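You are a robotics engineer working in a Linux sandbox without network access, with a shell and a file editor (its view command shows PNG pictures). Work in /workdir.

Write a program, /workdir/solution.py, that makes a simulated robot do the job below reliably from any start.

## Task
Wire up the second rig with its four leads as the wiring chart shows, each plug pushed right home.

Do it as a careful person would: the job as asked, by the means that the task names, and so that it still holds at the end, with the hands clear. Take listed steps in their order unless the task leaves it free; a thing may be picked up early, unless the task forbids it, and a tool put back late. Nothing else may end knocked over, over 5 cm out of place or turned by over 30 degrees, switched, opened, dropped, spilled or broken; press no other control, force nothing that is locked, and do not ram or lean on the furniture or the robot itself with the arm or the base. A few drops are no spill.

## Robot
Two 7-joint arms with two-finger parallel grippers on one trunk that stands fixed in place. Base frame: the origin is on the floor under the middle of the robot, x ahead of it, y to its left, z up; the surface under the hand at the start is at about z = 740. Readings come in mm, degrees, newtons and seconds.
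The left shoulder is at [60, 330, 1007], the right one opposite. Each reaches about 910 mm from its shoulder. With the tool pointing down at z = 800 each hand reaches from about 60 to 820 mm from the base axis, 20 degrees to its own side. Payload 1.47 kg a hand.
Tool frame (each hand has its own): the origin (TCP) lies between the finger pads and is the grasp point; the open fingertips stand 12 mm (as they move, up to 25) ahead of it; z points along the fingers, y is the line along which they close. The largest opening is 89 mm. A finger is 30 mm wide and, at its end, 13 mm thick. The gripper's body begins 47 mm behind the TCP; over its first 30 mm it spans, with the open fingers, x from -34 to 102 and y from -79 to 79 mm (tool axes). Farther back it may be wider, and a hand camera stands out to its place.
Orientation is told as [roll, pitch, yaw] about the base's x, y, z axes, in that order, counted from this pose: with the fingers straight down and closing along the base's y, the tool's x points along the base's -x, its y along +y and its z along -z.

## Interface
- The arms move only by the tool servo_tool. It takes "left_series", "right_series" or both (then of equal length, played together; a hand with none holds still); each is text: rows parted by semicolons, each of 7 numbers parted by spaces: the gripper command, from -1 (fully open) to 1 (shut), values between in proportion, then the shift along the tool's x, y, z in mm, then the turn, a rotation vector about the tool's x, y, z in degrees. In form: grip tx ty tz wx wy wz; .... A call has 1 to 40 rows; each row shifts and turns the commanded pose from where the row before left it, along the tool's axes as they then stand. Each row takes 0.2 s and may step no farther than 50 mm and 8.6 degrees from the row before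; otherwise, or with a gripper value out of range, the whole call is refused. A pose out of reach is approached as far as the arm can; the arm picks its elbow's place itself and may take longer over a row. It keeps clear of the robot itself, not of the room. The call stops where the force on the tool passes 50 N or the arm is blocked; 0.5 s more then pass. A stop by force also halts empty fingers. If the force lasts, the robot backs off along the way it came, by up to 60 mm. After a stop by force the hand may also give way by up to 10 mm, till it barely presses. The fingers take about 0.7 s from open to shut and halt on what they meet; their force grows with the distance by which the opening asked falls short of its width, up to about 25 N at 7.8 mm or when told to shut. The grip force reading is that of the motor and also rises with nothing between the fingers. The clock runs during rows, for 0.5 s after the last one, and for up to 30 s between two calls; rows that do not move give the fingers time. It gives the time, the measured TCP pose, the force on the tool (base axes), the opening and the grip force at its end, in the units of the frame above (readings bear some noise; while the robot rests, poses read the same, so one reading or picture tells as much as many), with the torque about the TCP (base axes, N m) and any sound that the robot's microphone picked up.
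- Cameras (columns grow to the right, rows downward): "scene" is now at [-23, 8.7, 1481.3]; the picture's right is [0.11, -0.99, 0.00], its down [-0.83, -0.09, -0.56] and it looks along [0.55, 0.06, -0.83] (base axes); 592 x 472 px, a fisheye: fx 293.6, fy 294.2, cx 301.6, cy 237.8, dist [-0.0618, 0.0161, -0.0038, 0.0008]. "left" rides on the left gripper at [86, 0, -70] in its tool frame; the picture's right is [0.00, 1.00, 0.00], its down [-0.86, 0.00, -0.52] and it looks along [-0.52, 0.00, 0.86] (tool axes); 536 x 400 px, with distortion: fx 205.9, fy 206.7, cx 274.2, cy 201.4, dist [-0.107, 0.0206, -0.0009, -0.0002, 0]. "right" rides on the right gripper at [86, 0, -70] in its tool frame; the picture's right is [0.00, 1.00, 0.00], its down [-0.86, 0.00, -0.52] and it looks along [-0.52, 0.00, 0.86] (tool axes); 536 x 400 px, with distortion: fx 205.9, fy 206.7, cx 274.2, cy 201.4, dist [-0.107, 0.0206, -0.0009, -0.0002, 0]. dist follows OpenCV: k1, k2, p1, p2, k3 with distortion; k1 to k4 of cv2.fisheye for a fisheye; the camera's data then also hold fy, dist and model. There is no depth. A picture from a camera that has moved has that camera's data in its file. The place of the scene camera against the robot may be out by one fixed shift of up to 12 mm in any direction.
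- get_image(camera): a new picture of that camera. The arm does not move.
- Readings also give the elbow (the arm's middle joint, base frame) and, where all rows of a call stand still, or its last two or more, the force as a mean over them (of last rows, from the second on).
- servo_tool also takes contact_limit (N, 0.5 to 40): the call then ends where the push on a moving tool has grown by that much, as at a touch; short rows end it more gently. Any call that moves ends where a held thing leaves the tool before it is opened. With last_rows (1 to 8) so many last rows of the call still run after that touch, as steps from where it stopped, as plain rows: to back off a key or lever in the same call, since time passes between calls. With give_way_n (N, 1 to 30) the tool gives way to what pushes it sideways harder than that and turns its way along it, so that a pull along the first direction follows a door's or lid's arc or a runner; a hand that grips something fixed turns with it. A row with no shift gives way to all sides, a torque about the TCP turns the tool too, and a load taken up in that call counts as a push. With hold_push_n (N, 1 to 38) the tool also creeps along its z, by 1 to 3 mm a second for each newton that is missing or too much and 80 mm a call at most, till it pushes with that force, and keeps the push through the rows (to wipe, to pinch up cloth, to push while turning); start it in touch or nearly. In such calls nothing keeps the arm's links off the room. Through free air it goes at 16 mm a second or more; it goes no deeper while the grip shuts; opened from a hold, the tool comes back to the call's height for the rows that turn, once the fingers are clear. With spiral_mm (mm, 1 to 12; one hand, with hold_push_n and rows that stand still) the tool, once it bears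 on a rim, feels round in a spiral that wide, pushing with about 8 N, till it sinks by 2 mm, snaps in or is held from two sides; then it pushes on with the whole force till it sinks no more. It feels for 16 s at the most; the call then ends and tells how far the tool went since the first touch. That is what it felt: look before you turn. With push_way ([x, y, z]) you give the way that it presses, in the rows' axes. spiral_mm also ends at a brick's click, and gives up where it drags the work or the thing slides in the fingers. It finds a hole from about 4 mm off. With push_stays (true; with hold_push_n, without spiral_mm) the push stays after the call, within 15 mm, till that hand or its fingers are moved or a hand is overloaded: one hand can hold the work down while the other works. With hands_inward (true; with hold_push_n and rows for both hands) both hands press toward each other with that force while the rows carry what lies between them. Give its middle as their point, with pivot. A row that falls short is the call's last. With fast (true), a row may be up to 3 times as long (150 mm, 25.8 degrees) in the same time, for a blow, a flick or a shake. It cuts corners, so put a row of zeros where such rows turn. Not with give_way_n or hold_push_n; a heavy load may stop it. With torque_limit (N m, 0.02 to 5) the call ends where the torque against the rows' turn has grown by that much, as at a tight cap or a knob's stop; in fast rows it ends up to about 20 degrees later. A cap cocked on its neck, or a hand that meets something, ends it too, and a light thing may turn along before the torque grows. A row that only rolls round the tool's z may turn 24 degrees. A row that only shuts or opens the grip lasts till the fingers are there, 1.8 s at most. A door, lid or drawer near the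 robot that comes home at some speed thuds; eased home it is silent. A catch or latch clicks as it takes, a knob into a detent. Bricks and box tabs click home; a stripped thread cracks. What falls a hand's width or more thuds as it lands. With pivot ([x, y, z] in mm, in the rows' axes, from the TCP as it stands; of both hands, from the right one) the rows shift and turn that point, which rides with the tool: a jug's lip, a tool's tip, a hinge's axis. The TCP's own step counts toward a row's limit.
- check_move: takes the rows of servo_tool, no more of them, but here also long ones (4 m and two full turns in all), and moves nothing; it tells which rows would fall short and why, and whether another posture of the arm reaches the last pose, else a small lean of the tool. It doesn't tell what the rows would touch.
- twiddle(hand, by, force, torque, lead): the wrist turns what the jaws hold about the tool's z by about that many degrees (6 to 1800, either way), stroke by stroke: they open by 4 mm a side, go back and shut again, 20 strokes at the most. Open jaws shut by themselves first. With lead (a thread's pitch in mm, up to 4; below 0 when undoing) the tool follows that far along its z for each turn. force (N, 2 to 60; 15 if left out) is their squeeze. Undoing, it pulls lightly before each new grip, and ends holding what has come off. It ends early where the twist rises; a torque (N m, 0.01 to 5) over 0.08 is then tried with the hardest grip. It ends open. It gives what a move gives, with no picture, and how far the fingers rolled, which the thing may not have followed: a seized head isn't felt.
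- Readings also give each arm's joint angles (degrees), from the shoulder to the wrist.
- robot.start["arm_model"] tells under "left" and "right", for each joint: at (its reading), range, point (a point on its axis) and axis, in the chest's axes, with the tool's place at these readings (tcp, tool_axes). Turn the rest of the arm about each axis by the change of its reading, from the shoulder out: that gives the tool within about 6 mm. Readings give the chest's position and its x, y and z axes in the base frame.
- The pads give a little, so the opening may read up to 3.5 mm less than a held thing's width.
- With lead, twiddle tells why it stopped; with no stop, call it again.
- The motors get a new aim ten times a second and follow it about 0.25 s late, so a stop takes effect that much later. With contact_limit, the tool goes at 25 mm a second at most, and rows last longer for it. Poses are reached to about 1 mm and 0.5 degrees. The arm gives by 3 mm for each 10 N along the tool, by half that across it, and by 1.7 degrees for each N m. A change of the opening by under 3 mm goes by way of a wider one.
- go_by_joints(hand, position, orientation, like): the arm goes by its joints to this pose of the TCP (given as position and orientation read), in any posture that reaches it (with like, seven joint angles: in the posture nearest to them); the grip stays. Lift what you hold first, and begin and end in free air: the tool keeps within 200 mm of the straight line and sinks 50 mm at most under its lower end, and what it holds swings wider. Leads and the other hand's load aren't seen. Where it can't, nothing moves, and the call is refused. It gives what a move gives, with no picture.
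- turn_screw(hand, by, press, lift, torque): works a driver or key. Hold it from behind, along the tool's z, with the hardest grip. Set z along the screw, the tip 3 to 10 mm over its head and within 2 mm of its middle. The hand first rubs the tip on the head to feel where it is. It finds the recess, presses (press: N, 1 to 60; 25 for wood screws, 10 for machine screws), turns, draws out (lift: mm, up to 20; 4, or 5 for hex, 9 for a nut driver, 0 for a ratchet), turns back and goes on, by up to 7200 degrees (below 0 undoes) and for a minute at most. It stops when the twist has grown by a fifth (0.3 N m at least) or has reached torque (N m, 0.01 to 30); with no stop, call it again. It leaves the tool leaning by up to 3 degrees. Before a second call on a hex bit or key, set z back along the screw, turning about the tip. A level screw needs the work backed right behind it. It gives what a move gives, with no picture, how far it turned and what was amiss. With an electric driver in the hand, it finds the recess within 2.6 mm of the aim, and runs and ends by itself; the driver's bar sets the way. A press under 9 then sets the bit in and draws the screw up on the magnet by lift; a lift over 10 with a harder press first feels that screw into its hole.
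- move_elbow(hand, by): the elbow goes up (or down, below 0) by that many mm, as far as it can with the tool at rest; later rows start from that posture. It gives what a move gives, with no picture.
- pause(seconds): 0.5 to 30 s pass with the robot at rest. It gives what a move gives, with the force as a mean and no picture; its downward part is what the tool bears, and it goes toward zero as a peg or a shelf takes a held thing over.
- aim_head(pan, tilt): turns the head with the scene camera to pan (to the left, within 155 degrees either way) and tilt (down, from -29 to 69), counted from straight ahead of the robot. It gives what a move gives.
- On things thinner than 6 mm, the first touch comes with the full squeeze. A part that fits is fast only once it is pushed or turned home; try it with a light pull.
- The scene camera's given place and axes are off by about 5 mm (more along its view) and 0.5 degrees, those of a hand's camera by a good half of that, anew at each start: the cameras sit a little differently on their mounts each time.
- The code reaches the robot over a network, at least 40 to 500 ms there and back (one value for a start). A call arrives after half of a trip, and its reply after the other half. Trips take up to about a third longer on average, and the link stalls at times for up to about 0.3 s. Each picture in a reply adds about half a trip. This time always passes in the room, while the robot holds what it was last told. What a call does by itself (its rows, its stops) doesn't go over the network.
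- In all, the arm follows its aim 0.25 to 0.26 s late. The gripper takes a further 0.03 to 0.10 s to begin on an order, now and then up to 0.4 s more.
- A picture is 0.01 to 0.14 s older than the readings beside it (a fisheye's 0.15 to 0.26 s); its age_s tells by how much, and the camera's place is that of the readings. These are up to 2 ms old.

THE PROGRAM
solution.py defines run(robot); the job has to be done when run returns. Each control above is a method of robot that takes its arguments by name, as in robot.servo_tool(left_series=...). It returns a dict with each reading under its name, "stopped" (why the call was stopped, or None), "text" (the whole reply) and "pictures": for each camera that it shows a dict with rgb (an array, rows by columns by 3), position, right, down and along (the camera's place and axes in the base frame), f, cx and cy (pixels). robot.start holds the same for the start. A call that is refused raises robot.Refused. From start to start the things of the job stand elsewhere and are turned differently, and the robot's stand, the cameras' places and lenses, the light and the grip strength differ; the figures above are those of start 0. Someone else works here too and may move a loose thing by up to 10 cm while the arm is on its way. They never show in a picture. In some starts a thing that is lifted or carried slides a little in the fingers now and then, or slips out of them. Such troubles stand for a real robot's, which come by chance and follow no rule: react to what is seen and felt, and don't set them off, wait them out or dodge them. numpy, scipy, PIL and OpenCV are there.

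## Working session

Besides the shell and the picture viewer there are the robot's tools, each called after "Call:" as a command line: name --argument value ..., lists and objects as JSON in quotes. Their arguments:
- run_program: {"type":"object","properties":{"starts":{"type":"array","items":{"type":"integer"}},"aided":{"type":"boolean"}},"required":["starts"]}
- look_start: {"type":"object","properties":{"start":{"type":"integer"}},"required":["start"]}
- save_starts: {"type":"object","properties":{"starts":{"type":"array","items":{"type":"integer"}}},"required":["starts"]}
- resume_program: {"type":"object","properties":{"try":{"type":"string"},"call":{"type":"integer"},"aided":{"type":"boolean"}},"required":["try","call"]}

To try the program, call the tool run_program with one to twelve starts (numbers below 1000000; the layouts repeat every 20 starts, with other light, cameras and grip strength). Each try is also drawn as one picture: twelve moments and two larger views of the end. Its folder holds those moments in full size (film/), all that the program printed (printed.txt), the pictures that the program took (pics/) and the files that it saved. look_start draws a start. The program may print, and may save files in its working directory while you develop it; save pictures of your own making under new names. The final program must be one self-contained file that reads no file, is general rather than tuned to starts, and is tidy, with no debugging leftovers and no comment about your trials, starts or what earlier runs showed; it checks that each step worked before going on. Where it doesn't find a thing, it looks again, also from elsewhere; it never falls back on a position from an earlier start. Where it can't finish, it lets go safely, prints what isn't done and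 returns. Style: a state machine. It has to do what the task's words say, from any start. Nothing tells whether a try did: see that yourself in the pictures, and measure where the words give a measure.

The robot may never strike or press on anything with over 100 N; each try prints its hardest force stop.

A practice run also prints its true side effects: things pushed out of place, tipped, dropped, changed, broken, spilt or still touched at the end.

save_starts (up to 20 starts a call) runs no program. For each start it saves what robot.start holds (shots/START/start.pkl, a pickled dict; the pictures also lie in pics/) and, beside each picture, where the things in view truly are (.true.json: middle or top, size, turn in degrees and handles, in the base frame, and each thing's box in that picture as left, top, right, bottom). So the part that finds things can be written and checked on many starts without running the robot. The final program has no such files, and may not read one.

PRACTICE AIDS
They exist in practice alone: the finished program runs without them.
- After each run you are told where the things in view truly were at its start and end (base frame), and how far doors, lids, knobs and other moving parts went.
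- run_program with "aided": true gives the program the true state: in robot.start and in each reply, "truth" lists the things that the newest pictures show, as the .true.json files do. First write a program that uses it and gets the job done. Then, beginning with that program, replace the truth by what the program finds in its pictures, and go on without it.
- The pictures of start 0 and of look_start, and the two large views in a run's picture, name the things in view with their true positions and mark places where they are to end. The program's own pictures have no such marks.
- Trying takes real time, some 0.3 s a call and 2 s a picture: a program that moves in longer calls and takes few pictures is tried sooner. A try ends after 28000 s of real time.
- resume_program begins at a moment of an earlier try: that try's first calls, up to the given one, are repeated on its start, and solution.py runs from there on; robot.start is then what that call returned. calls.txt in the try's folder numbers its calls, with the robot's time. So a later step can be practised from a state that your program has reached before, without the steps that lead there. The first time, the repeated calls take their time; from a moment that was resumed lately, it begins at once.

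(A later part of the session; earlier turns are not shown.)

View /workdir/start0/pics/000_scene.png

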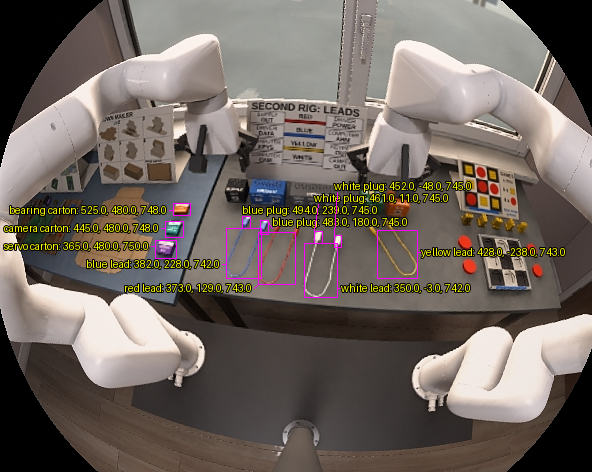

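```bash
cd /workdir; ls runs/029_start80214 runs/029_start80214/film | head -50; cat rp.py; cat lv.py; cat mv.py
```

```text
runs/029_start80214:
calls.txt
data.pkl
film
film.png
log.txt
pics
printed.txt
solution.py

runs/029_start80214/film:
00_0s.png
01_29s.png
02_69s.png
03_101s.png
04_154s.png
05_202s.png
06_286s.png
07_363s.png
08_501s.png
09_627s.png
10_823s.png
11_890s.png
from tl import *
import os,re
def loadpics(d):
    fs=sorted(glob.glob(f'/workdir/runs/{d}/pics/*.png'),key=lambda f:int(os.path.basename(f).split('_')[0]))
    fs=[f for f in fs if 'scene' not in f and not os.path.basename(f).startswith('000')]
    calls=[l.split() for l in open(f'/workdir/runs/{d}/calls.txt') if 'get_image' in l]
    V=[]
    for f,c in zip(fs,calls):
        v=loadview(f); v.hand='left' if 'left' in f else 'right'; v.n=int(c[0]); v.t=float(c[1]); v.truth=None; V.append(v)
    assert len(fs)==len(calls),(len(fs),len(calls))
    rig=find_rig(V[:2]); seats={h:np.zeros(6) for h in HANDS}; views=[(v.hand,v) for v in V[2:14]]
    rig,_=measure_rig(rig,views[:1],dict(seats),20)
    for s in (8,3): rig,sup=measure_rig(rig,views,seats,s)
    for v in V: v.reseat(seats[v.hand])
    return rig,V
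def anyrun(d): return loadrun(d) if os.path.exists(f'/workdir/runs/{d}/data.pkl') else loadpics(d)
def tops(d,out,cols=4,scale=0.62,sel=None):
    rig,V=anyrun(d); ims=[]
    for i in range(len(V)-1):
        if 960<V[i].tcp[2]<980 and V[i+1].tcp[2]>960 and V[i+1].n==V[i].n+1:
            sh=Sheet(rig.place(0,0,6),-rig.inward,(-15,290),-rig.left,(-350,350),1/scale)
            c,seen=mosaic(V[i:i+2],sh); c=np.clip(c*130/np.median(c[seen]),0,255).astype(np.uint8)
            cv2.putText(c,f'#{V[i].n} v{i}',(3,c.shape[0]-5),0,.5,(255,255,0),1); ims.append(c)
    print(len(ims),'tops')
    if sel: ims=ims[sel]
    ims+=[ims[0]*0]*(-len(ims)%cols)
    save(out,np.vstack([np.hstack(ims[k:k+cols]) for k in range(0,len(ims),cols)]))
if __name__=='__main__': tops(sys.argv[1],sys.argv[2],sel=eval('np.s_['+sys.argv[3]+']') if len(sys.argv)>3 else None)
import sys,re,glob
run=sys.argv[1]; mode=sys.argv[2] if len(sys.argv)>2 else 's'
def clean(l):
    l=re.sub(r"(left|right)_mean force: \[[^]]*\]( \| )?","",l); l=re.sub(r"(left|right) joints allow[^]]*\]( \| )?","",l)
    l=l.replace(", 'push_way': [-1, 0, 0]","").replace("the force on the tool changed by as much as was asked; the commanded","touch")
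    return l.strip()
for d in sorted((glob.glob(f'runs/{run}') or glob.glob(f'runs/{run}*'))):
    L=[clean(l) for l in open(d+'/log.txt').read().splitlines()]
    print('==',d)
    if mode=='s':
        out=[];last=None;n=0
        for l in L:
            m=re.match(r'#(\d+)',l)
            if m: n=int(m.group(1))
            if l.startswith('try'): last=l
            if l=='GRIP' and ('w3.5' in last or last.count('°')>1): out.append(f'{n} shift '+last[4:])
            if re.search('SETBACK|END|not occ|spiral|pop|thud|Traceback|Error|REGRIP',l): out.append(f'{n} '+(re.sub(r'#.*spiral_mm.*?}','spiral',l))[:170])
        print('\n'.join(out))
    elif mode=='g':
        for l in L:
            if re.search(sys.argv[3],l): print(l[:int(sys.argv[4]) if len(sys.argv)>4 else 200])
    else:
        a,b=int(sys.argv[2]),int(sys.argv[3]); n=0
        for l in L:
            m=re.match(r'#(\d+)',l)
            if m: n=int(m.group(1))
            if a<=n<=b: print(l[:int(sys.argv[4]) if len(sys.argv)>4 else 170])
import sys,re
for d in sys.argv[1:]:
    L=open(f'runs/{d}/log.txt').read().splitlines(); last=''; print('==',d); pic=0
    for l in L:
        m=re.search(r'#(\d+)',l)
        if m: pic=m.group(1)
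        if l.startswith('  try'): last=re.sub(r' cost\S+| tool\S+','',l[6:])
        elif l in('CARRY','SHIFT'): print(pic,l[0],last)
        elif l in('REGRIP',) or 'SETBACK' in l: print(pic,l[:50])
```

```bash
cd /workdir; python3 rp.py 029_start80214 v/a.png 0:20; python3 rp.py 029_start26311 v/b.png 0:20; python3 rp.py 029_start48204 v/c.png 0:20
```

```text
12 tops
16 tops
17 tops
```

View /workdir/v/a.png

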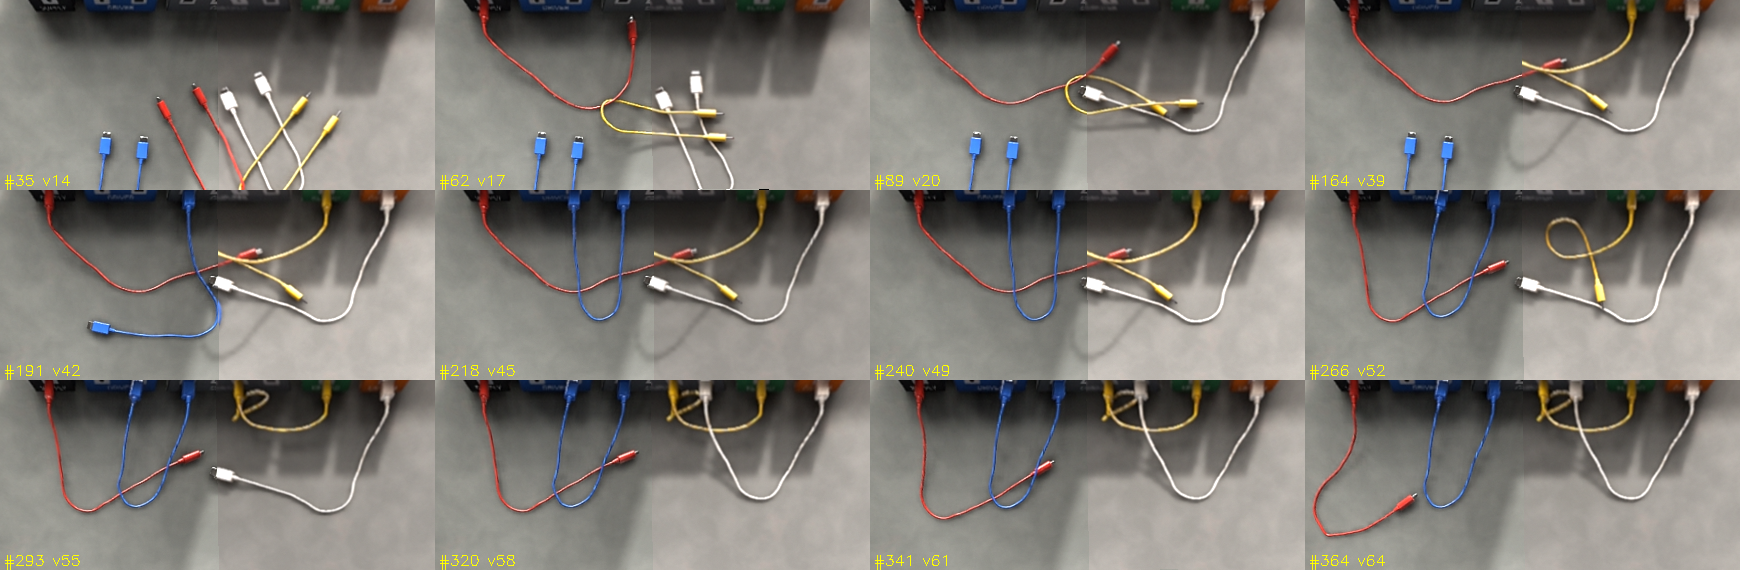

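View /workdir/v/b.png

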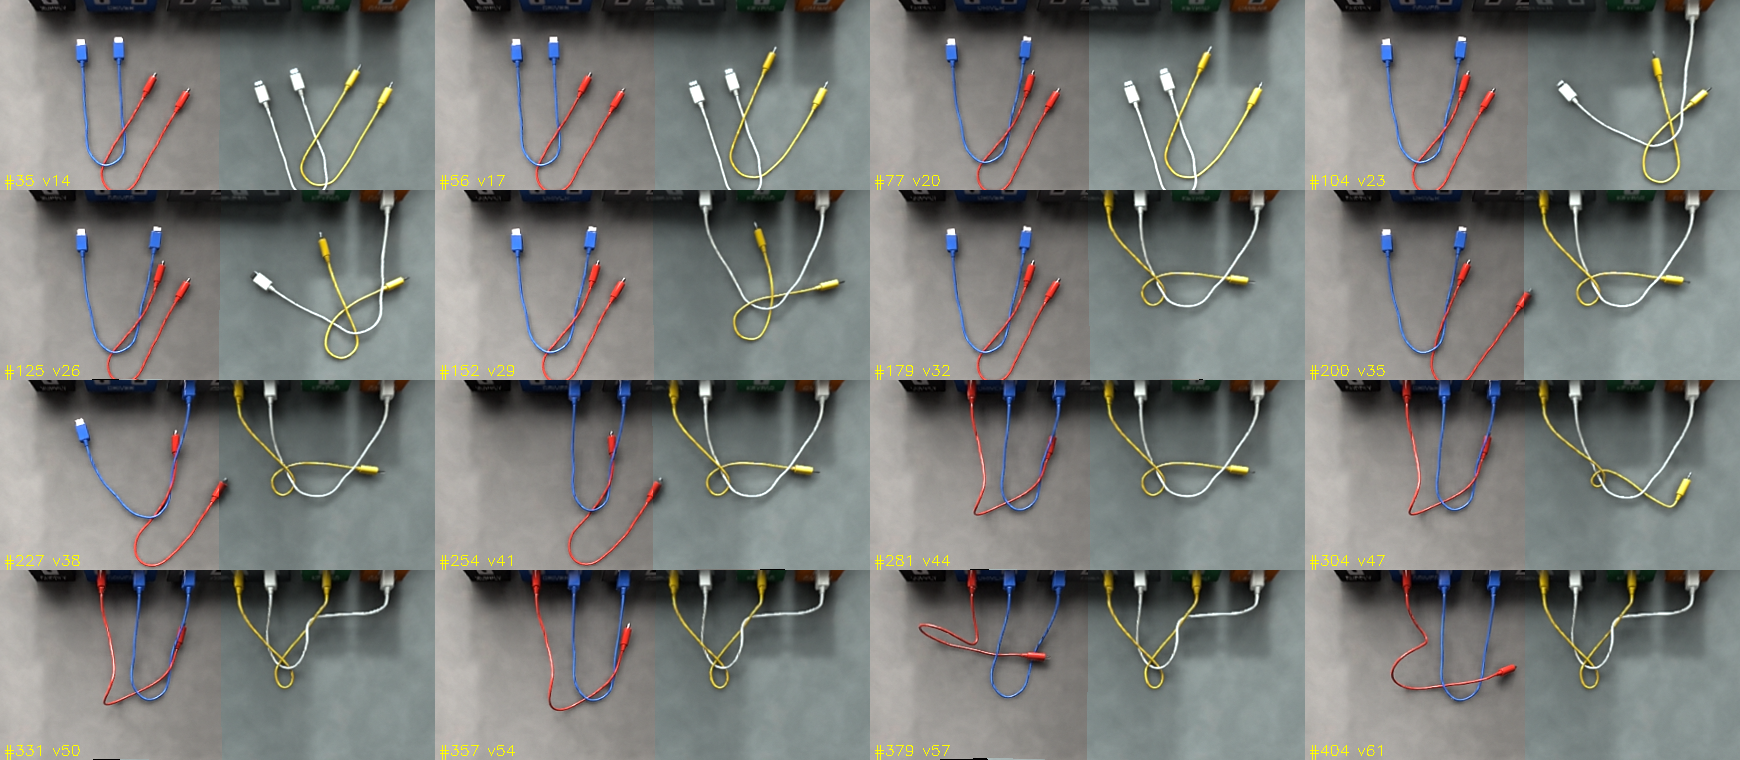

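View /workdir/v/c.png

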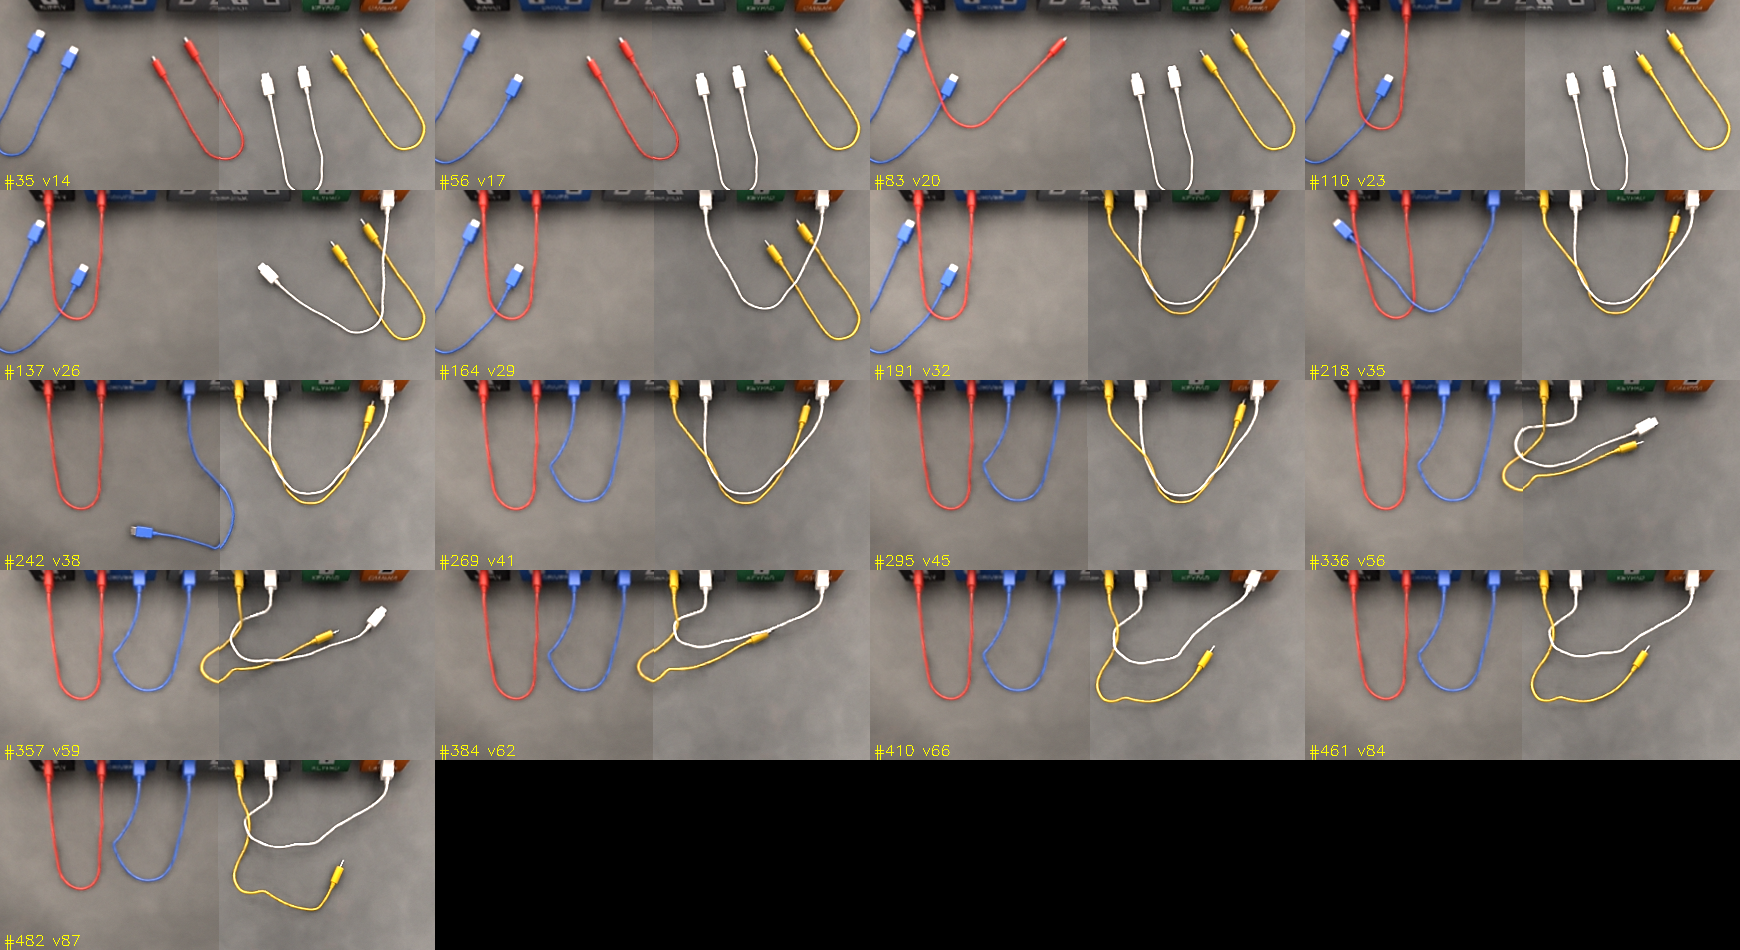

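Call:
run_program --starts '[311400,522361,640782,178943,905524,433865,267106,750947,389128,614229,842710,196351]' --aided true

```text
start 311400: the program ran to its end; ended at 612 s after 310 calls; force stops 0; side effects: none; picture: runs/030_start311400/film.png
truly, at the start (base frame, mm): red lead middle [373.0, 129.0, 743.0]; red plug middle [485.0, 136.0, 746.0], turned -102.0 degrees; red plug middle [473.0, 77.0, 746.0], turned -102.0 degrees; blue lead middle [382.0, 228.0, 742.0]; blue plug middle [494.0, 239.0, 745.0], turned -100.0 degrees; blue plug middle [483.0, 180.0, 745.0], turned -100.0 degrees; yellow lead middle [428.0, -238.0, 743.0]; yellow plug middle [505.0, -155.0, 746.0], turned -58.0 degrees; yellow plug middle [537.0, -206.0, 746.0], turned -58.0 degrees; white lead middle [350.0, -3.0, 742.0]; white plug middle [461.0, 11.0, 745.0], turned -98.0 degrees; white plug middle [452.0, -48.0, 745.0], turned -98.0 degrees; wiring chart middle [761.0, 84.0, 864.0], turned -92.0 degrees; camera carton middle [445.0, 480.0, 748.0], turned -90.0 degrees; servo carton middle [365.0, 480.0, 750.0], turned -93.0 degrees; bearing carton middle [525.0, 480.0, 748.0], turned -86.0 degrees
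truly, at the end (base frame, mm): red lead middle [460.0, 221.0, 754.0]; red plug middle [559.0, 290.0, 766.0], turned -90.0 degrees; red plug middle [559.0, 211.0, 766.0], turned -90.0 degrees; blue lead middle [453.0, 128.0, 754.0]; blue plug middle [558.0, 155.0, 767.0], turned -90.0 degrees; blue plug middle [558.0, 81.0, 766.0], turned -90.0 degrees; yellow lead middle [460.0, -100.0, 753.0]; yellow plug middle [561.0, -15.0, 766.0], turned -90.0 degrees; yellow plug middle [561.0, -147.0, 766.0], turned -90.0 degrees; white lead middle [460.0, -139.0, 754.0]; white plug middle [558.0, -63.0, 766.0], turned -90.0 degrees; white plug middle [559.0, -238.0, 766.0], turned -90.0 degrees; servo carton middle [365.0, 480.0, 750.0], turned -93.0 degrees; camera carton middle [445.0, 480.0, 748.0], turned -90.0 degrees; thick disc middle [402.0, -482.0, 746.0], turned -30.0 degrees; bearing carton middle [525.0, 480.0, 748.0], turned -86.0 degrees
truly, parts that move: brown mailer right inner wall turns from 90 (shut) to 0 (open) degrees: -0 at the start, -0 to -0 on the way, -0 at the end
All four leads are plugged in.

start 522361: the program ran to its end; ended at 970 s after 467 calls; force stops 0; side effects: none; picture: runs/030_start522361/film.png
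truly, at the start (base frame, mm): red lead middle [317.0, 158.0, 743.0]; red plug middle [427.0, 175.0, 746.0], turned -96.0 degrees; red plug middle [421.0, 116.0, 746.0], turned -96.0 degrees; blue lead middle [423.0, 269.0, 742.0]; blue plug middle [530.0, 303.0, 745.0], turned -88.0 degrees; blue plug middle [532.0, 243.0, 745.0], turned -88.0 degrees; yellow lead middle [364.0, -61.0, 743.0]; yellow plug middle [477.0, -78.0, 746.0], turned -114.0 degrees; yellow plug middle [453.0, -133.0, 746.0], turned -114.0 degrees; white lead middle [420.0, 84.0, 743.0]; white plug middle [523.0, 46.0, 745.0], turned -125.0 degrees; white plug middle [489.0, -3.0, 745.0], turned -125.0 degrees
truly, at the end (base frame, mm): red lead middle [524.0, 349.0, 752.0]; red plug middle [559.0, 340.0, 766.0], turned -90.0 degrees; red plug middle [559.0, 261.0, 766.0], turned -90.0 degrees; blue lead middle [452.0, 174.0, 753.0]; blue plug middle [558.0, 205.0, 766.0], turned -90.0 degrees; blue plug middle [558.0, 131.0, 766.0], turned -90.0 degrees; yellow lead middle [459.0, -51.0, 754.0]; yellow plug middle [561.0, 35.0, 766.0], turned -90.0 degrees; yellow plug middle [561.0, -97.0, 766.0], turned -90.0 degrees; white lead middle [461.0, -85.0, 753.0]; white plug middle [558.0, -13.0, 766.0], turned -90.0 degrees; white plug middle [559.0, -188.0, 766.0], turned -90.0 degrees; servo carton middle [365.0, 530.0, 750.0], turned -93.0 degrees; camera carton middle [445.0, 530.0, 748.0], turned -90.0 degrees; thick disc middle [402.0, -432.0, 746.0], turned -30.0 degrees; bearing carton middle [525.0, 530.0, 748.0], turned -86.0 degrees
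truly, parts that move: brown mailer right inner wall turns from 90 (shut) to 0 (open) degrees: -0 at the start, -0 to -0 on the way, -0 at the end
Setback: the red lead was held back.
Setback: the yellow lead was held back.
All four leads are plugged in.

start 640782: the program ran to its end; ended at 712 s after 337 calls; force stops 0; side effects: none; picture: runs/030_start640782/film.png
truly, at the start (base frame, mm): red lead middle [460.0, 36.0, 743.0]; red plug middle [552.0, 101.0, 746.0], turned -71.0 degrees; red plug middle [572.0, 44.0, 746.0], turned -71.0 degrees; blue lead middle [388.0, 150.0, 742.0]; blue plug middle [483.0, 208.0, 745.0], turned -74.0 degrees; blue plug middle [500.0, 151.0, 745.0], turned -74.0 degrees; yellow lead middle [483.0, -225.0, 743.0]; yellow plug middle [563.0, -144.0, 746.0], turned -60.0 degrees; yellow plug middle [593.0, -196.0, 746.0], turned -60.0 degrees; white lead middle [438.0, -90.0, 742.0]; white plug middle [523.0, -17.0, 745.0], turned -65.0 degrees; white plug middle [549.0, -72.0, 745.0], turned -65.0 degrees; thick disc middle [502.0, -482.0, 746.0], turned -30.0 degrees; servo carton middle [465.0, 480.0, 750.0], turned -93.0 degrees; camera carton middle [545.0, 480.0, 748.0], turned -90.0 degrees
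truly, at the end (base frame, mm): red lead middle [553.0, 261.0, 752.0]; red plug middle [659.0, 290.0, 766.0], turned -90.0 degrees; red plug middle [659.0, 211.0, 766.0], turned -90.0 degrees; blue lead middle [552.0, 118.0, 753.0]; blue plug middle [658.0, 155.0, 766.0], turned -90.0 degrees; blue plug middle [658.0, 81.0, 766.0], turned -90.0 degrees; yellow lead middle [565.0, -113.0, 753.0]; yellow plug middle [661.0, -15.0, 766.0], turned -90.0 degrees; yellow plug middle [661.0, -147.0, 766.0], turned -90.0 degrees; white lead middle [560.0, -142.0, 754.0]; white plug middle [659.0, -62.0, 766.0], turned -90.0 degrees; white plug middle [659.0, -238.0, 766.0], turned -90.0 degrees; servo carton middle [465.0, 480.0, 750.0], turned -93.0 degrees; camera carton middle [545.0, 480.0, 748.0], turned -90.0 degrees; thick disc middle [502.0, -482.0, 746.0], turned -30.0 degrees; bearing carton middle [625.0, 480.0, 748.0], turned -86.0 degrees
truly, parts that move: brown mailer right inner wall turns from 90 (shut) to 0 (open) degrees: -0 at the start, -0 to -0 on the way, -0 at the end
All four leads are plugged in.

start 178943: the program ran to its end; ended at 676 s after 338 calls; force stops 0; side effects: none; picture: runs/030_start178943/film.png
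truly, at the start (base frame, mm): red lead middle [397.0, 66.0, 743.0]; red plug middle [502.0, 103.0, 746.0], turned -86.0 degrees; red plug middle [507.0, 44.0, 746.0], turned -86.0 degrees; blue lead middle [369.0, 200.0, 742.0]; blue plug middle [475.0, 235.0, 745.0], turned -88.0 degrees; blue plug middle [478.0, 175.0, 745.0], turned -88.0 degrees; yellow lead middle [407.0, -221.0, 743.0]; yellow plug middle [501.0, -157.0, 746.0], turned -71.0 degrees; yellow plug middle [521.0, -214.0, 746.0], turned -71.0 degrees; white lead middle [371.0, -128.0, 742.0]; white plug middle [446.0, -45.0, 745.0], turned -58.0 degrees; white plug middle [478.0, -96.0, 745.0], turned -58.0 degrees; camera carton middle [445.0, 430.0, 748.0], turned -90.0 degrees; servo carton middle [365.0, 430.0, 750.0], turned -93.0 degrees; bearing carton middle [525.0, 430.0, 748.0], turned -86.0 degrees; wiring chart middle [748.0, 106.0, 864.0], turned -90.0 degrees
truly, at the end (base frame, mm): red lead middle [483.0, 248.0, 752.0]; red plug middle [559.0, 240.0, 766.0], turned -90.0 degrees; red plug middle [559.0, 161.0, 766.0], turned -90.0 degrees; blue lead middle [453.0, 70.0, 759.0]; blue plug middle [558.0, 105.0, 766.0], turned -90.0 degrees; blue plug middle [558.0, 31.0, 766.0], turned -90.0 degrees; yellow lead middle [458.0, -148.0, 753.0]; yellow plug middle [561.0, -65.0, 766.0], turned -90.0 degrees; yellow plug middle [561.0, -197.0, 766.0], turned -90.0 degrees; white lead middle [461.0, -186.0, 755.0]; white plug middle [558.0, -112.0, 766.0], turned -90.0 degrees; white plug middle [559.0, -287.0, 766.0], turned -90.0 degrees; servo carton middle [365.0, 430.0, 750.0], turned -93.0 degrees; camera carton middle [445.0, 430.0, 748.0], turned -90.0 degrees; thick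 disc middle [402.0, -532.0, 746.0], turned -30.0 degrees; bearing carton middle [525.0, 430.0, 748.0], turned -86.0 degrees
truly, parts that move: brown mailer right inner wall turns from 90 (shut) to 0 (open) degrees: -0 at the start, -0 to -0 on the way, -0 at the end
All four leads are plugged in.

start 905524: the program ran to its end; ended at 1334 s after 677 calls; force stops 0; side effects: none; picture: runs/030_start905524/film.png
truly, at the start (base frame, mm): red lead middle [398.0, 91.0, 743.0]; red plug middle [476.0, 171.0, 746.0], turned -60.0 degrees; red plug middle [506.0, 119.0, 746.0], turned -60.0 degrees; blue lead middle [407.0, 390.0, 742.0]; blue plug middle [517.0, 370.0, 745.0], turned -116.0 degrees; blue plug middle [490.0, 316.0, 745.0], turned -116.0 degrees; yellow lead middle [412.0, -205.0, 743.0]; yellow plug middle [486.0, -118.0, 746.0], turned -55.0 degrees; yellow plug middle [520.0, -167.0, 746.0], turned -55.0 degrees; white lead middle [348.0, -54.0, 742.0]; white plug middle [447.0, -4.0, 745.0], turned -79.0 degrees; white plug middle [459.0, -63.0, 745.0], turned -79.0 degrees; servo carton middle [365.0, 530.0, 750.0], turned -93.0 degrees; camera carton middle [445.0, 530.0, 748.0], turned -90.0 degrees; wiring chart middle [746.0, 225.0, 864.0], turned -90.0 degrees
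truly, at the end (base frame, mm): red lead middle [452.0, 301.0, 752.0]; red plug middle [559.0, 340.0, 766.0], turned -90.0 degrees; red plug middle [559.0, 261.0, 766.0], turned -90.0 degrees; blue lead middle [456.0, 182.0, 754.0]; blue plug middle [558.0, 205.0, 766.0], turned -90.0 degrees; blue plug middle [558.0, 131.0, 767.0], turned -90.0 degrees; yellow lead middle [461.0, -48.0, 751.0]; yellow plug middle [561.0, 35.0, 766.0], turned -90.0 degrees; yellow plug middle [561.0, -97.0, 766.0], turned -90.0 degrees; white lead middle [463.0, -85.0, 752.0]; white plug middle [559.0, -13.0, 766.0], turned -90.0 degrees; white plug middle [559.0, -188.0, 766.0], turned -90.0 degrees; servo carton middle [365.0, 530.0, 750.0], turned -93.0 degrees; camera carton middle [445.0, 530.0, 748.0], turned -90.0 degrees; thick disc middle [402.0, -432.0, 746.0], turned -30.0 degrees; bearing carton middle [525.0, 530.0, 748.0], turned -86.0 degrees
truly, parts that move: brown mailer right inner wall turns from 90 (shut) to 0 (open) degrees: -0 at the start, -0 to -0 on the way, -0 at the end; brown mailer right wall top turns from 90 (shut) to 0 (open) degrees: -0 at the start, -0 to -0 on the way, -0 at the end
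Setback: the yellow lead was held back.
Setback: the fingers came down on something.
Setback: the fingers came down on something.
Setback: the yellow lead was held back.
All four leads are plugged in.

start 433865: the program ran to its end; ended at 815 s after 354 calls; force stops 0; side effects: none; picture: runs/030_start433865/film.png
truly, at the start (base frame, mm): red lead middle [357.0, -47.0, 742.0]; red plug middle [469.0, -33.0, 746.0], turned -99.0 degrees; red plug middle [460.0, -92.0, 746.0], turned -99.0 degrees; blue lead middle [424.0, 142.0, 742.0]; blue plug middle [530.0, 179.0, 745.0], turned -86.0 degrees; blue plug middle [534.0, 119.0, 745.0], turned -86.0 degrees; yellow lead middle [457.0, -276.0, 743.0]; yellow plug middle [533.0, -192.0, 746.0], turned -57.0 degrees; yellow plug middle [566.0, -242.0, 746.0], turned -57.0 degrees; white lead middle [453.0, -58.0, 744.0]; white plug middle [564.0, -70.0, 745.0], turned -115.0 degrees; white plug middle [539.0, -124.0, 745.0], turned -115.0 degrees; wiring chart middle [803.0, 104.0, 864.0], turned -91.0 degrees; servo carton middle [415.0, 430.0, 750.0], turned -93.0 degrees; camera carton middle [495.0, 430.0, 748.0], turned -90.0 degrees; bearing carton middle [575.0, 430.0, 748.0], turned -86.0 degrees
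truly, at the end (base frame, mm): red lead middle [506.0, 214.0, 764.0]; red plug middle [609.0, 161.0, 766.0], turned 90.0 degrees; red plug middle [609.0, 240.0, 766.0], turned -90.0 degrees; blue lead middle [502.0, 71.0, 753.0]; blue plug middle [608.0, 105.0, 766.0], turned -90.0 degrees; blue plug middle [608.0, 31.0, 766.0], turned -90.0 degrees; yellow lead middle [508.0, -148.0, 752.0]; yellow plug middle [611.0, -65.0, 766.0], turned -90.0 degrees; yellow plug middle [611.0, -197.0, 766.0], turned -90.0 degrees; white lead middle [512.0, -185.0, 754.0]; white plug middle [608.0, -113.0, 767.0], turned -89.0 degrees; white plug middle [609.0, -288.0, 766.0], turned -90.0 degrees; servo carton middle [415.0, 430.0, 750.0], turned -93.0 degrees; camera carton middle [495.0, 430.0, 748.0], turned -90.0 degrees; thick disc middle [452.0, -532.0, 746.0], turned -30.0 degrees; bearing carton middle [575.0, 430.0, 748.0], turned -86.0 degrees
truly, parts that move: brown mailer right inner wall turns from 90 (shut) to 0 (open) degrees: -0 at the start, -0 to -0 on the way, -0 at the end; brown mailer right wall top turns from 90 (shut) to 0 (open) degrees: -0 at the start, -0 to -0 on the way, -0 at the end
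All four leads are plugged in.

start 267106: the program ran to its end; ended at 520 s after 268 calls; force stops 0; side effects: none; picture: runs/030_start267106/film.png
truly, at the start (base frame, mm): red lead middle [395.0, 51.0, 743.0]; red plug middle [489.0, 112.0, 746.0], turned -73.0 degrees; red plug middle [507.0, 55.0, 746.0], turned -73.0 degrees; blue lead middle [396.0, 187.0, 742.0]; blue plug middle [482.0, 259.0, 745.0], turned -65.0 degrees; blue plug middle [507.0, 205.0, 745.0], turned -65.0 degrees; yellow lead middle [303.0, -149.0, 742.0]; yellow plug middle [406.0, -100.0, 746.0], turned -80.0 degrees; yellow plug middle [417.0, -159.0, 746.0], turned -80.0 degrees; white lead middle [375.0, -43.0, 742.0]; white plug middle [486.0, -30.0, 745.0], turned -99.0 degrees; white plug middle [477.0, -89.0, 745.0], turned -99.0 degrees; camera carton middle [445.0, 430.0, 748.0], turned -90.0 degrees; servo carton middle [365.0, 430.0, 750.0], turned -93.0 degrees; bearing carton middle [525.0, 430.0, 748.0], turned -86.0 degrees; wiring chart middle [763.0, 97.0, 864.0], turned -90.0 degrees
truly, at the end (base frame, mm): red lead middle [479.0, 148.0, 755.0]; red plug middle [559.0, 240.0, 766.0], turned -90.0 degrees; red plug middle [559.0, 161.0, 766.0], turned -90.0 degrees; blue lead middle [458.0, 94.0, 754.0]; blue plug middle [558.0, 105.0, 766.0], turned -90.0 degrees; blue plug middle [558.0, 31.0, 766.0], turned -90.0 degrees; yellow lead middle [455.0, -135.0, 752.0]; yellow plug middle [561.0, -65.0, 766.0], turned -90.0 degrees; yellow plug middle [561.0, -197.0, 766.0], turned -90.0 degrees; white lead middle [459.0, -199.0, 754.0]; white plug middle [559.0, -113.0, 766.0], turned -90.0 degrees; white plug middle [559.0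, -288.0, 766.0], turned -90.0 degrees; servo carton middle [365.0, 430.0, 750.0], turned -93.0 degrees; camera carton middle [445.0, 430.0, 748.0], turned -90.0 degrees; thick disc middle [402.0, -532.0, 746.0], turned -30.0 degrees; bearing carton middle [525.0, 430.0, 748.0], turned -86.0 degrees
truly, parts that move: brown mailer right inner wall turns from 90 (shut) to 0 (open) degrees: -0 at the start, -0 to -0 on the way, -0 at the end; brown mailer right wall top turns from 90 (shut) to 0 (open) degrees: -0 at the start, -0 to -0 on the way, -0 at the end
All four leads are plugged in.

start 750947: the program ran to its end; ended at 717 s after 331 calls; force stops 0; side effects: none; picture: runs/030_start750947/film.png
truly, at the start (base frame, mm): red lead middle [340.0, 6.0, 743.0]; red plug middle [445.0, 46.0, 746.0], turned -84.0 degrees; red plug middle [451.0, -14.0, 746.0], turned -84.0 degrees; blue lead middle [312.0, 119.0, 742.0]; blue plug middle [397.0, 191.0, 745.0], turned -65.0 degrees; blue plug middle [422.0, 137.0, 745.0], turned -65.0 degrees; yellow lead middle [373.0, -205.0, 743.0]; yellow plug middle [486.0, -198.0, 746.0], turned -101.0 degrees; yellow plug middle [475.0, -257.0, 746.0], turned -101.0 degrees; white lead middle [408.0, -94.0, 742.0]; white plug middle [517.0, -69.0, 745.0], turned -92.0 degrees; white plug middle [515.0, -129.0, 745.0], turned -92.0 degrees; camera carton middle [445.0, 430.0, 748.0], turned -90.0 degrees; servo carton middle [365.0, 430.0, 750.0], turned -93.0 degrees; wiring chart middle [746.0, 125.0, 864.0], turned -90.0 degrees; bearing carton middle [525.0, 430.0, 748.0], turned -86.0 degrees
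truly, at the end (base frame, mm): red lead middle [478.0, 241.0, 760.0]; red plug middle [559.0, 240.0, 766.0], turned 90.0 degrees; red plug middle [559.0, 161.0, 766.0], turned -90.0 degrees; blue lead middle [452.0, 70.0, 753.0]; blue plug middle [558.0, 105.0, 766.0], turned -90.0 degrees; blue plug middle [558.0, 31.0, 766.0], turned -90.0 degrees; yellow lead middle [458.0, -145.0, 753.0]; yellow plug middle [561.0, -65.0, 766.0], turned -90.0 degrees; yellow plug middle [561.0, -197.0, 766.0], turned -90.0 degrees; white lead middle [463.0, -183.0, 753.0]; white plug middle [559.0, -113.0, 766.0], turned -90.0 degrees; white plug middle [559.0, -287.0, 766.0], turned -90.0 degrees; servo carton middle [365.0, 430.0, 750.0], turned -93.0 degrees; camera carton middle [445.0, 430.0, 748.0], turned -90.0 degrees; thick disc middle [402.0, -532.0, 746.0], turned -30.0 degrees; bearing carton middle [525.0, 430.0, 748.0], turned -86.0 degrees
truly, parts that move: brown mailer right inner wall turns from 90 (shut) to 0 (open) degrees: -0 at the start, -0 to -0 on the way, -0 at the end
All four leads are plugged in.

start 389128: the program ran to its end; ended at 863 s after 430 calls; force stops 0; side effects: none; picture: runs/030_start389128/film.png
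truly, at the start (base frame, mm): red lead middle [443.0, 108.0, 743.0]; red plug middle [552.0, 81.0, 746.0], turned -119.0 degrees; red plug middle [522.0, 29.0, 746.0], turned -119.0 degrees; blue lead middle [358.0, 166.0, 743.0]; blue plug middle [468.0, 160.0, 745.0], turned -108.0 degrees; blue plug middle [452.0, 102.0, 745.0], turned -111.0 degrees; yellow lead middle [444.0, -281.0, 743.0]; yellow plug middle [556.0, -261.0, 746.0], turned -95.0 degrees; yellow plug middle [551.0, -321.0, 746.0], turned -95.0 degrees; white lead middle [382.0, -108.0, 742.0]; white plug middle [487.0, -71.0, 745.0], turned -86.0 degrees; white plug middle [492.0, -131.0, 745.0], turned -86.0 degrees; servo carton middle [415.0, 430.0, 750.0], turned -93.0 degrees; camera carton middle [495.0, 430.0, 748.0], turned -90.0 degrees; wiring chart middle [807.0, 117.0, 864.0], turned -90.0 degrees; bearing carton middle [575.0, 430.0, 748.0], turned -86.0 degrees
truly, at the end (base frame, mm): red lead middle [512.0, 166.0, 753.0]; red plug middle [609.0, 240.0, 766.0], turned -90.0 degrees; red plug middle [609.0, 161.0, 766.0], turned -90.0 degrees; blue lead middle [528.0, 116.0, 753.0]; blue plug middle [608.0, 32.0, 766.0], turned -90.0 degrees; blue plug middle [608.0, 105.0, 766.0], turned -90.0 degrees; yellow lead middle [515.0, -162.0, 753.0]; yellow plug middle [611.0, -65.0, 766.0], turned -90.0 degrees; yellow plug middle [611.0, -197.0, 766.0], turned -90.0 degrees; white lead middle [510.0, -192.0, 753.0]; white plug middle [608.0, -113.0, 765.0], turned -90.0 degrees; white plug middle [609.0, -288.0, 766.0], turned -90.0 degrees; servo carton middle [415.0, 430.0, 750.0], turned -93.0 degrees; camera carton middle [495.0, 430.0, 748.0], turned -90.0 degrees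; thick disc middle [452.0, -532.0, 746.0], turned -30.0 degrees; bearing carton middle [575.0, 430.0, 748.0], turned -86.0 degrees
truly, parts that move: brown mailer right inner wall turns from 90 (shut) to 0 (open) degrees: -0 at the start, -0 to -0 on the way, -0 at the end
Setback: the fingers came down on something.
Setback: the fingers came down on something.
All four leads are plugged in.

start 614229: the program ran to its end; ended at 911 s after 437 calls; force stops 0; side effects: none; picture: runs/030_start614229/film.png
truly, at the start (base frame, mm): red lead middle [343.0, 66.0, 743.0]; red plug middle [439.0, 124.0, 746.0], turned -74.0 degrees; red plug middle [455.0, 66.0, 746.0], turned -74.0 degrees; blue lead middle [286.0, 207.0, 742.0]; blue plug middle [384.0, 260.0, 745.0], turned -77.0 degrees; blue plug middle [398.0, 202.0, 745.0], turned -77.0 degrees; yellow lead middle [353.0, -128.0, 743.0]; yellow plug middle [466.0, -113.0, 746.0], turned -93.0 degrees; yellow plug middle [458.0, -172.0, 746.0], turned -100.0 degrees; white lead middle [367.0, -70.0, 743.0]; white plug middle [458.0, -6.0, 745.0], turned -71.0 degrees; white plug middle [480.0, -62.0, 745.0], turned -74.0 degrees; wiring chart middle [747.0, 203.0, 864.0], turned -91.0 degrees; servo carton middle [365.0, 530.0, 750.0], turned -93.0 degrees; camera carton middle [445.0, 530.0, 748.0], turned -90.0 degrees; thick disc middle [492.0, -432.0, 746.0], turned -70.0 degrees
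truly, at the end (base frame, mm): red lead middle [452.0, 299.0, 753.0]; red plug middle [559.0, 340.0, 766.0], turned -90.0 degrees; red plug middle [559.0, 261.0, 766.0], turned -90.0 degrees; blue lead middle [453.0, 162.0, 753.0]; blue plug middle [558.0, 205.0, 766.0], turned -90.0 degrees; blue plug middle [558.0, 131.0, 766.0], turned -90.0 degrees; yellow lead middle [455.0, -29.0, 753.0]; yellow plug middle [561.0, 35.0, 766.0], turned -90.0 degrees; yellow plug middle [561.0, -97.0, 766.0], turned -90.0 degrees; white lead middle [459.0, -101.0, 753.0]; white plug middle [559.0, -12.0, 766.0], turned -90.0 degrees; white plug middle [559.0, -188.0, 766.0], turned -90.0 degrees; servo carton middle [365.0, 530.0, 750.0], turned -93.0 degrees; camera carton middle [445.0, 530.0, 748.0], turned -90.0 degrees; thick disc middle [402.0, -432.0, 746.0], turned -30.0 degrees; bearing carton middle [525.0, 530.0, 748.0], turned -86.0 degrees
truly, parts that move: brown mailer right inner wall turns from 90 (shut) to 0 (open) degrees: -0 at the start, -0 to -0 on the way, -0 at the end; brown mailer right wall top turns from 90 (shut) to 0 (open) degrees: -0 at the start, -0 to -0 on the way, -0 at the end
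Setback: the red lead was held back.
Setback: the left hand fell short of its pose.
All four leads are plugged in.

start 842710: the program ran to its end; ended at 674 s after 333 calls; force stops 0; side effects: none; picture: runs/030_start842710/film.png
truly, at the start (base frame, mm): red lead middle [379.0, 86.0, 743.0]; red plug middle [497.0, 83.0, 746.0], turned -128.0 degrees; red plug middle [460.0, 36.0, 746.0], turned -128.0 degrees; blue lead middle [263.0, 141.0, 741.0]; blue plug middle [369.0, 177.0, 745.0], turned -87.0 degrees; blue plug middle [372.0, 118.0, 745.0], turned -87.0 degrees; yellow lead middle [378.0, -254.0, 743.0]; yellow plug middle [491.0, -240.0, 746.0], turned -98.0 degrees; yellow plug middle [483.0, -299.0, 746.0], turned -98.0 degrees; white lead middle [349.0, -68.0, 742.0]; white plug middle [461.0, -73.0, 745.0], turned -109.0 degrees; white plug middle [442.0, -130.0, 745.0], turned -109.0 degrees; wiring chart middle [753.0, 115.0, 864.0], turned -89.0 degrees; camera carton middle [445.0, 430.0, 748.0], turned -90.0 degrees; servo carton middle [365.0, 430.0, 750.0], turned -93.0 degrees; bearing carton middle [525.0, 430.0, 748.0], turned -86.0 degrees
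truly, at the end (base frame, mm): red lead middle [465.0, 177.0, 750.0]; red plug middle [558.0, 239.0, 766.0], turned -87.0 degrees; red plug middle [559.0, 161.0, 766.0], turned -90.0 degrees; blue lead middle [456.0, 90.0, 754.0]; blue plug middle [558.0, 105.0, 766.0], turned -90.0 degrees; blue plug middle [558.0, 31.0, 766.0], turned -90.0 degrees; yellow lead middle [460.0, -154.0, 753.0]; yellow plug middle [561.0, -65.0, 766.0], turned -90.0 degrees; yellow plug middle [561.0, -197.0, 766.0], turned -90.0 degrees; white lead middle [461.0, -188.0, 754.0]; white plug middle [559.0, -113.0, 766.0], turned -90.0 degrees; white plug middle [559.0, -288.0, 766.0], turned -90.0 degrees; servo carton middle [365.0, 430.0, 750.0], turned -93.0 degrees; camera carton middle [445.0, 430.0, 748.0], turned -90.0 degrees; thick disc middle [402.0, -532.0, 746.0], turned -30.0 degrees; bearing carton middle [525.0, 430.0, 748.0], turned -86.0 degrees
truly, parts that move: brown mailer right inner wall turns from 90 (shut) to 0 (open) degrees: -0 at the start, -0 to -0 on the way, -0 at the end
All four leads are plugged in.

start 196351: the program ran to its end; ended at 1126 s after 509 calls; force stops 0; side effects: none; picture: runs/030_start196351/film.png
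truly, at the start (base frame, mm): red lead middle [344.0, 113.0, 743.0]; red plug middle [450.0, 86.0, 746.0], turned -117.0 degrees; red plug middle [426.0, 34.0, 746.0], turned -120.0 degrees; blue lead middle [396.0, 160.0, 743.0]; blue plug middle [502.0, 196.0, 745.0], turned -87.0 degrees; blue plug middle [506.0, 136.0, 745.0], turned -89.0 degrees; yellow lead middle [353.0, -212.0, 743.0]; yellow plug middle [462.0, -241.0, 746.0], turned -120.0 degrees; yellow plug middle [433.0, -293.0, 746.0], turned -118.0 degrees; white lead middle [343.0, -157.0, 743.0]; white plug middle [435.0, -95.0, 745.0], turned -70.0 degrees; white plug middle [455.0, -151.0, 745.0], turned -72.0 degrees; thick disc middle [402.0, -532.0, 746.0], turned -30.0 degrees; thick disc middle [492.0, -532.0, 746.0], turned -70.0 degrees
truly, at the end (base frame, mm): red lead middle [471.0, 218.0, 756.0]; red plug middle [559.0, 240.0, 766.0], turned -90.0 degrees; red plug middle [559.0, 161.0, 766.0], turned -90.0 degrees; blue lead middle [490.0, 129.0, 758.0]; blue plug middle [558.0, 105.0, 766.0], turned -90.0 degrees; blue plug middle [558.0, 31.0, 766.0], turned -90.0 degrees; yellow lead middle [470.0, -128.0, 754.0]; yellow plug middle [561.0, -65.0, 766.0], turned 90.0 degrees; yellow plug middle [561.0, -197.0, 766.0], turned 90.0 degrees; white lead middle [493.0, -177.0, 761.0]; white plug middle [559.0, -112.0, 766.0], turned -90.0 degrees; white plug middle [559.0, -288.0, 766.0], turned -90.0 degrees; servo carton middle [365.0, 430.0, 750.0], turned -93.0 degrees; camera carton middle [445.0, 430.0, 748.0], turned -90.0 degrees; thick disc middle [402.0, -532.0, 746.0], turned -30.0 degrees; bearing carton middle [525.0, 430.0, 748.0], turned -86.0 degrees
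truly, parts that move: brown mailer right inner wall turns from 90 (shut) to 0 (open) degrees: -0 at the start, -0 to -0 on the way, -0 at the end; brown mailer right wall top turns from 90 (shut) to 0 (open) degrees: -0 at the start, -0 to -0 on the way, -0 at the end; brown mailer right outer wall turns from 90 (shut) to 0 (open) degrees: -0 at the start, -0 to -0 on the way, -0 at the end
Setback: the fingers came down on something.
Setback: the red lead was held back.
All four leads are plugged in.
```

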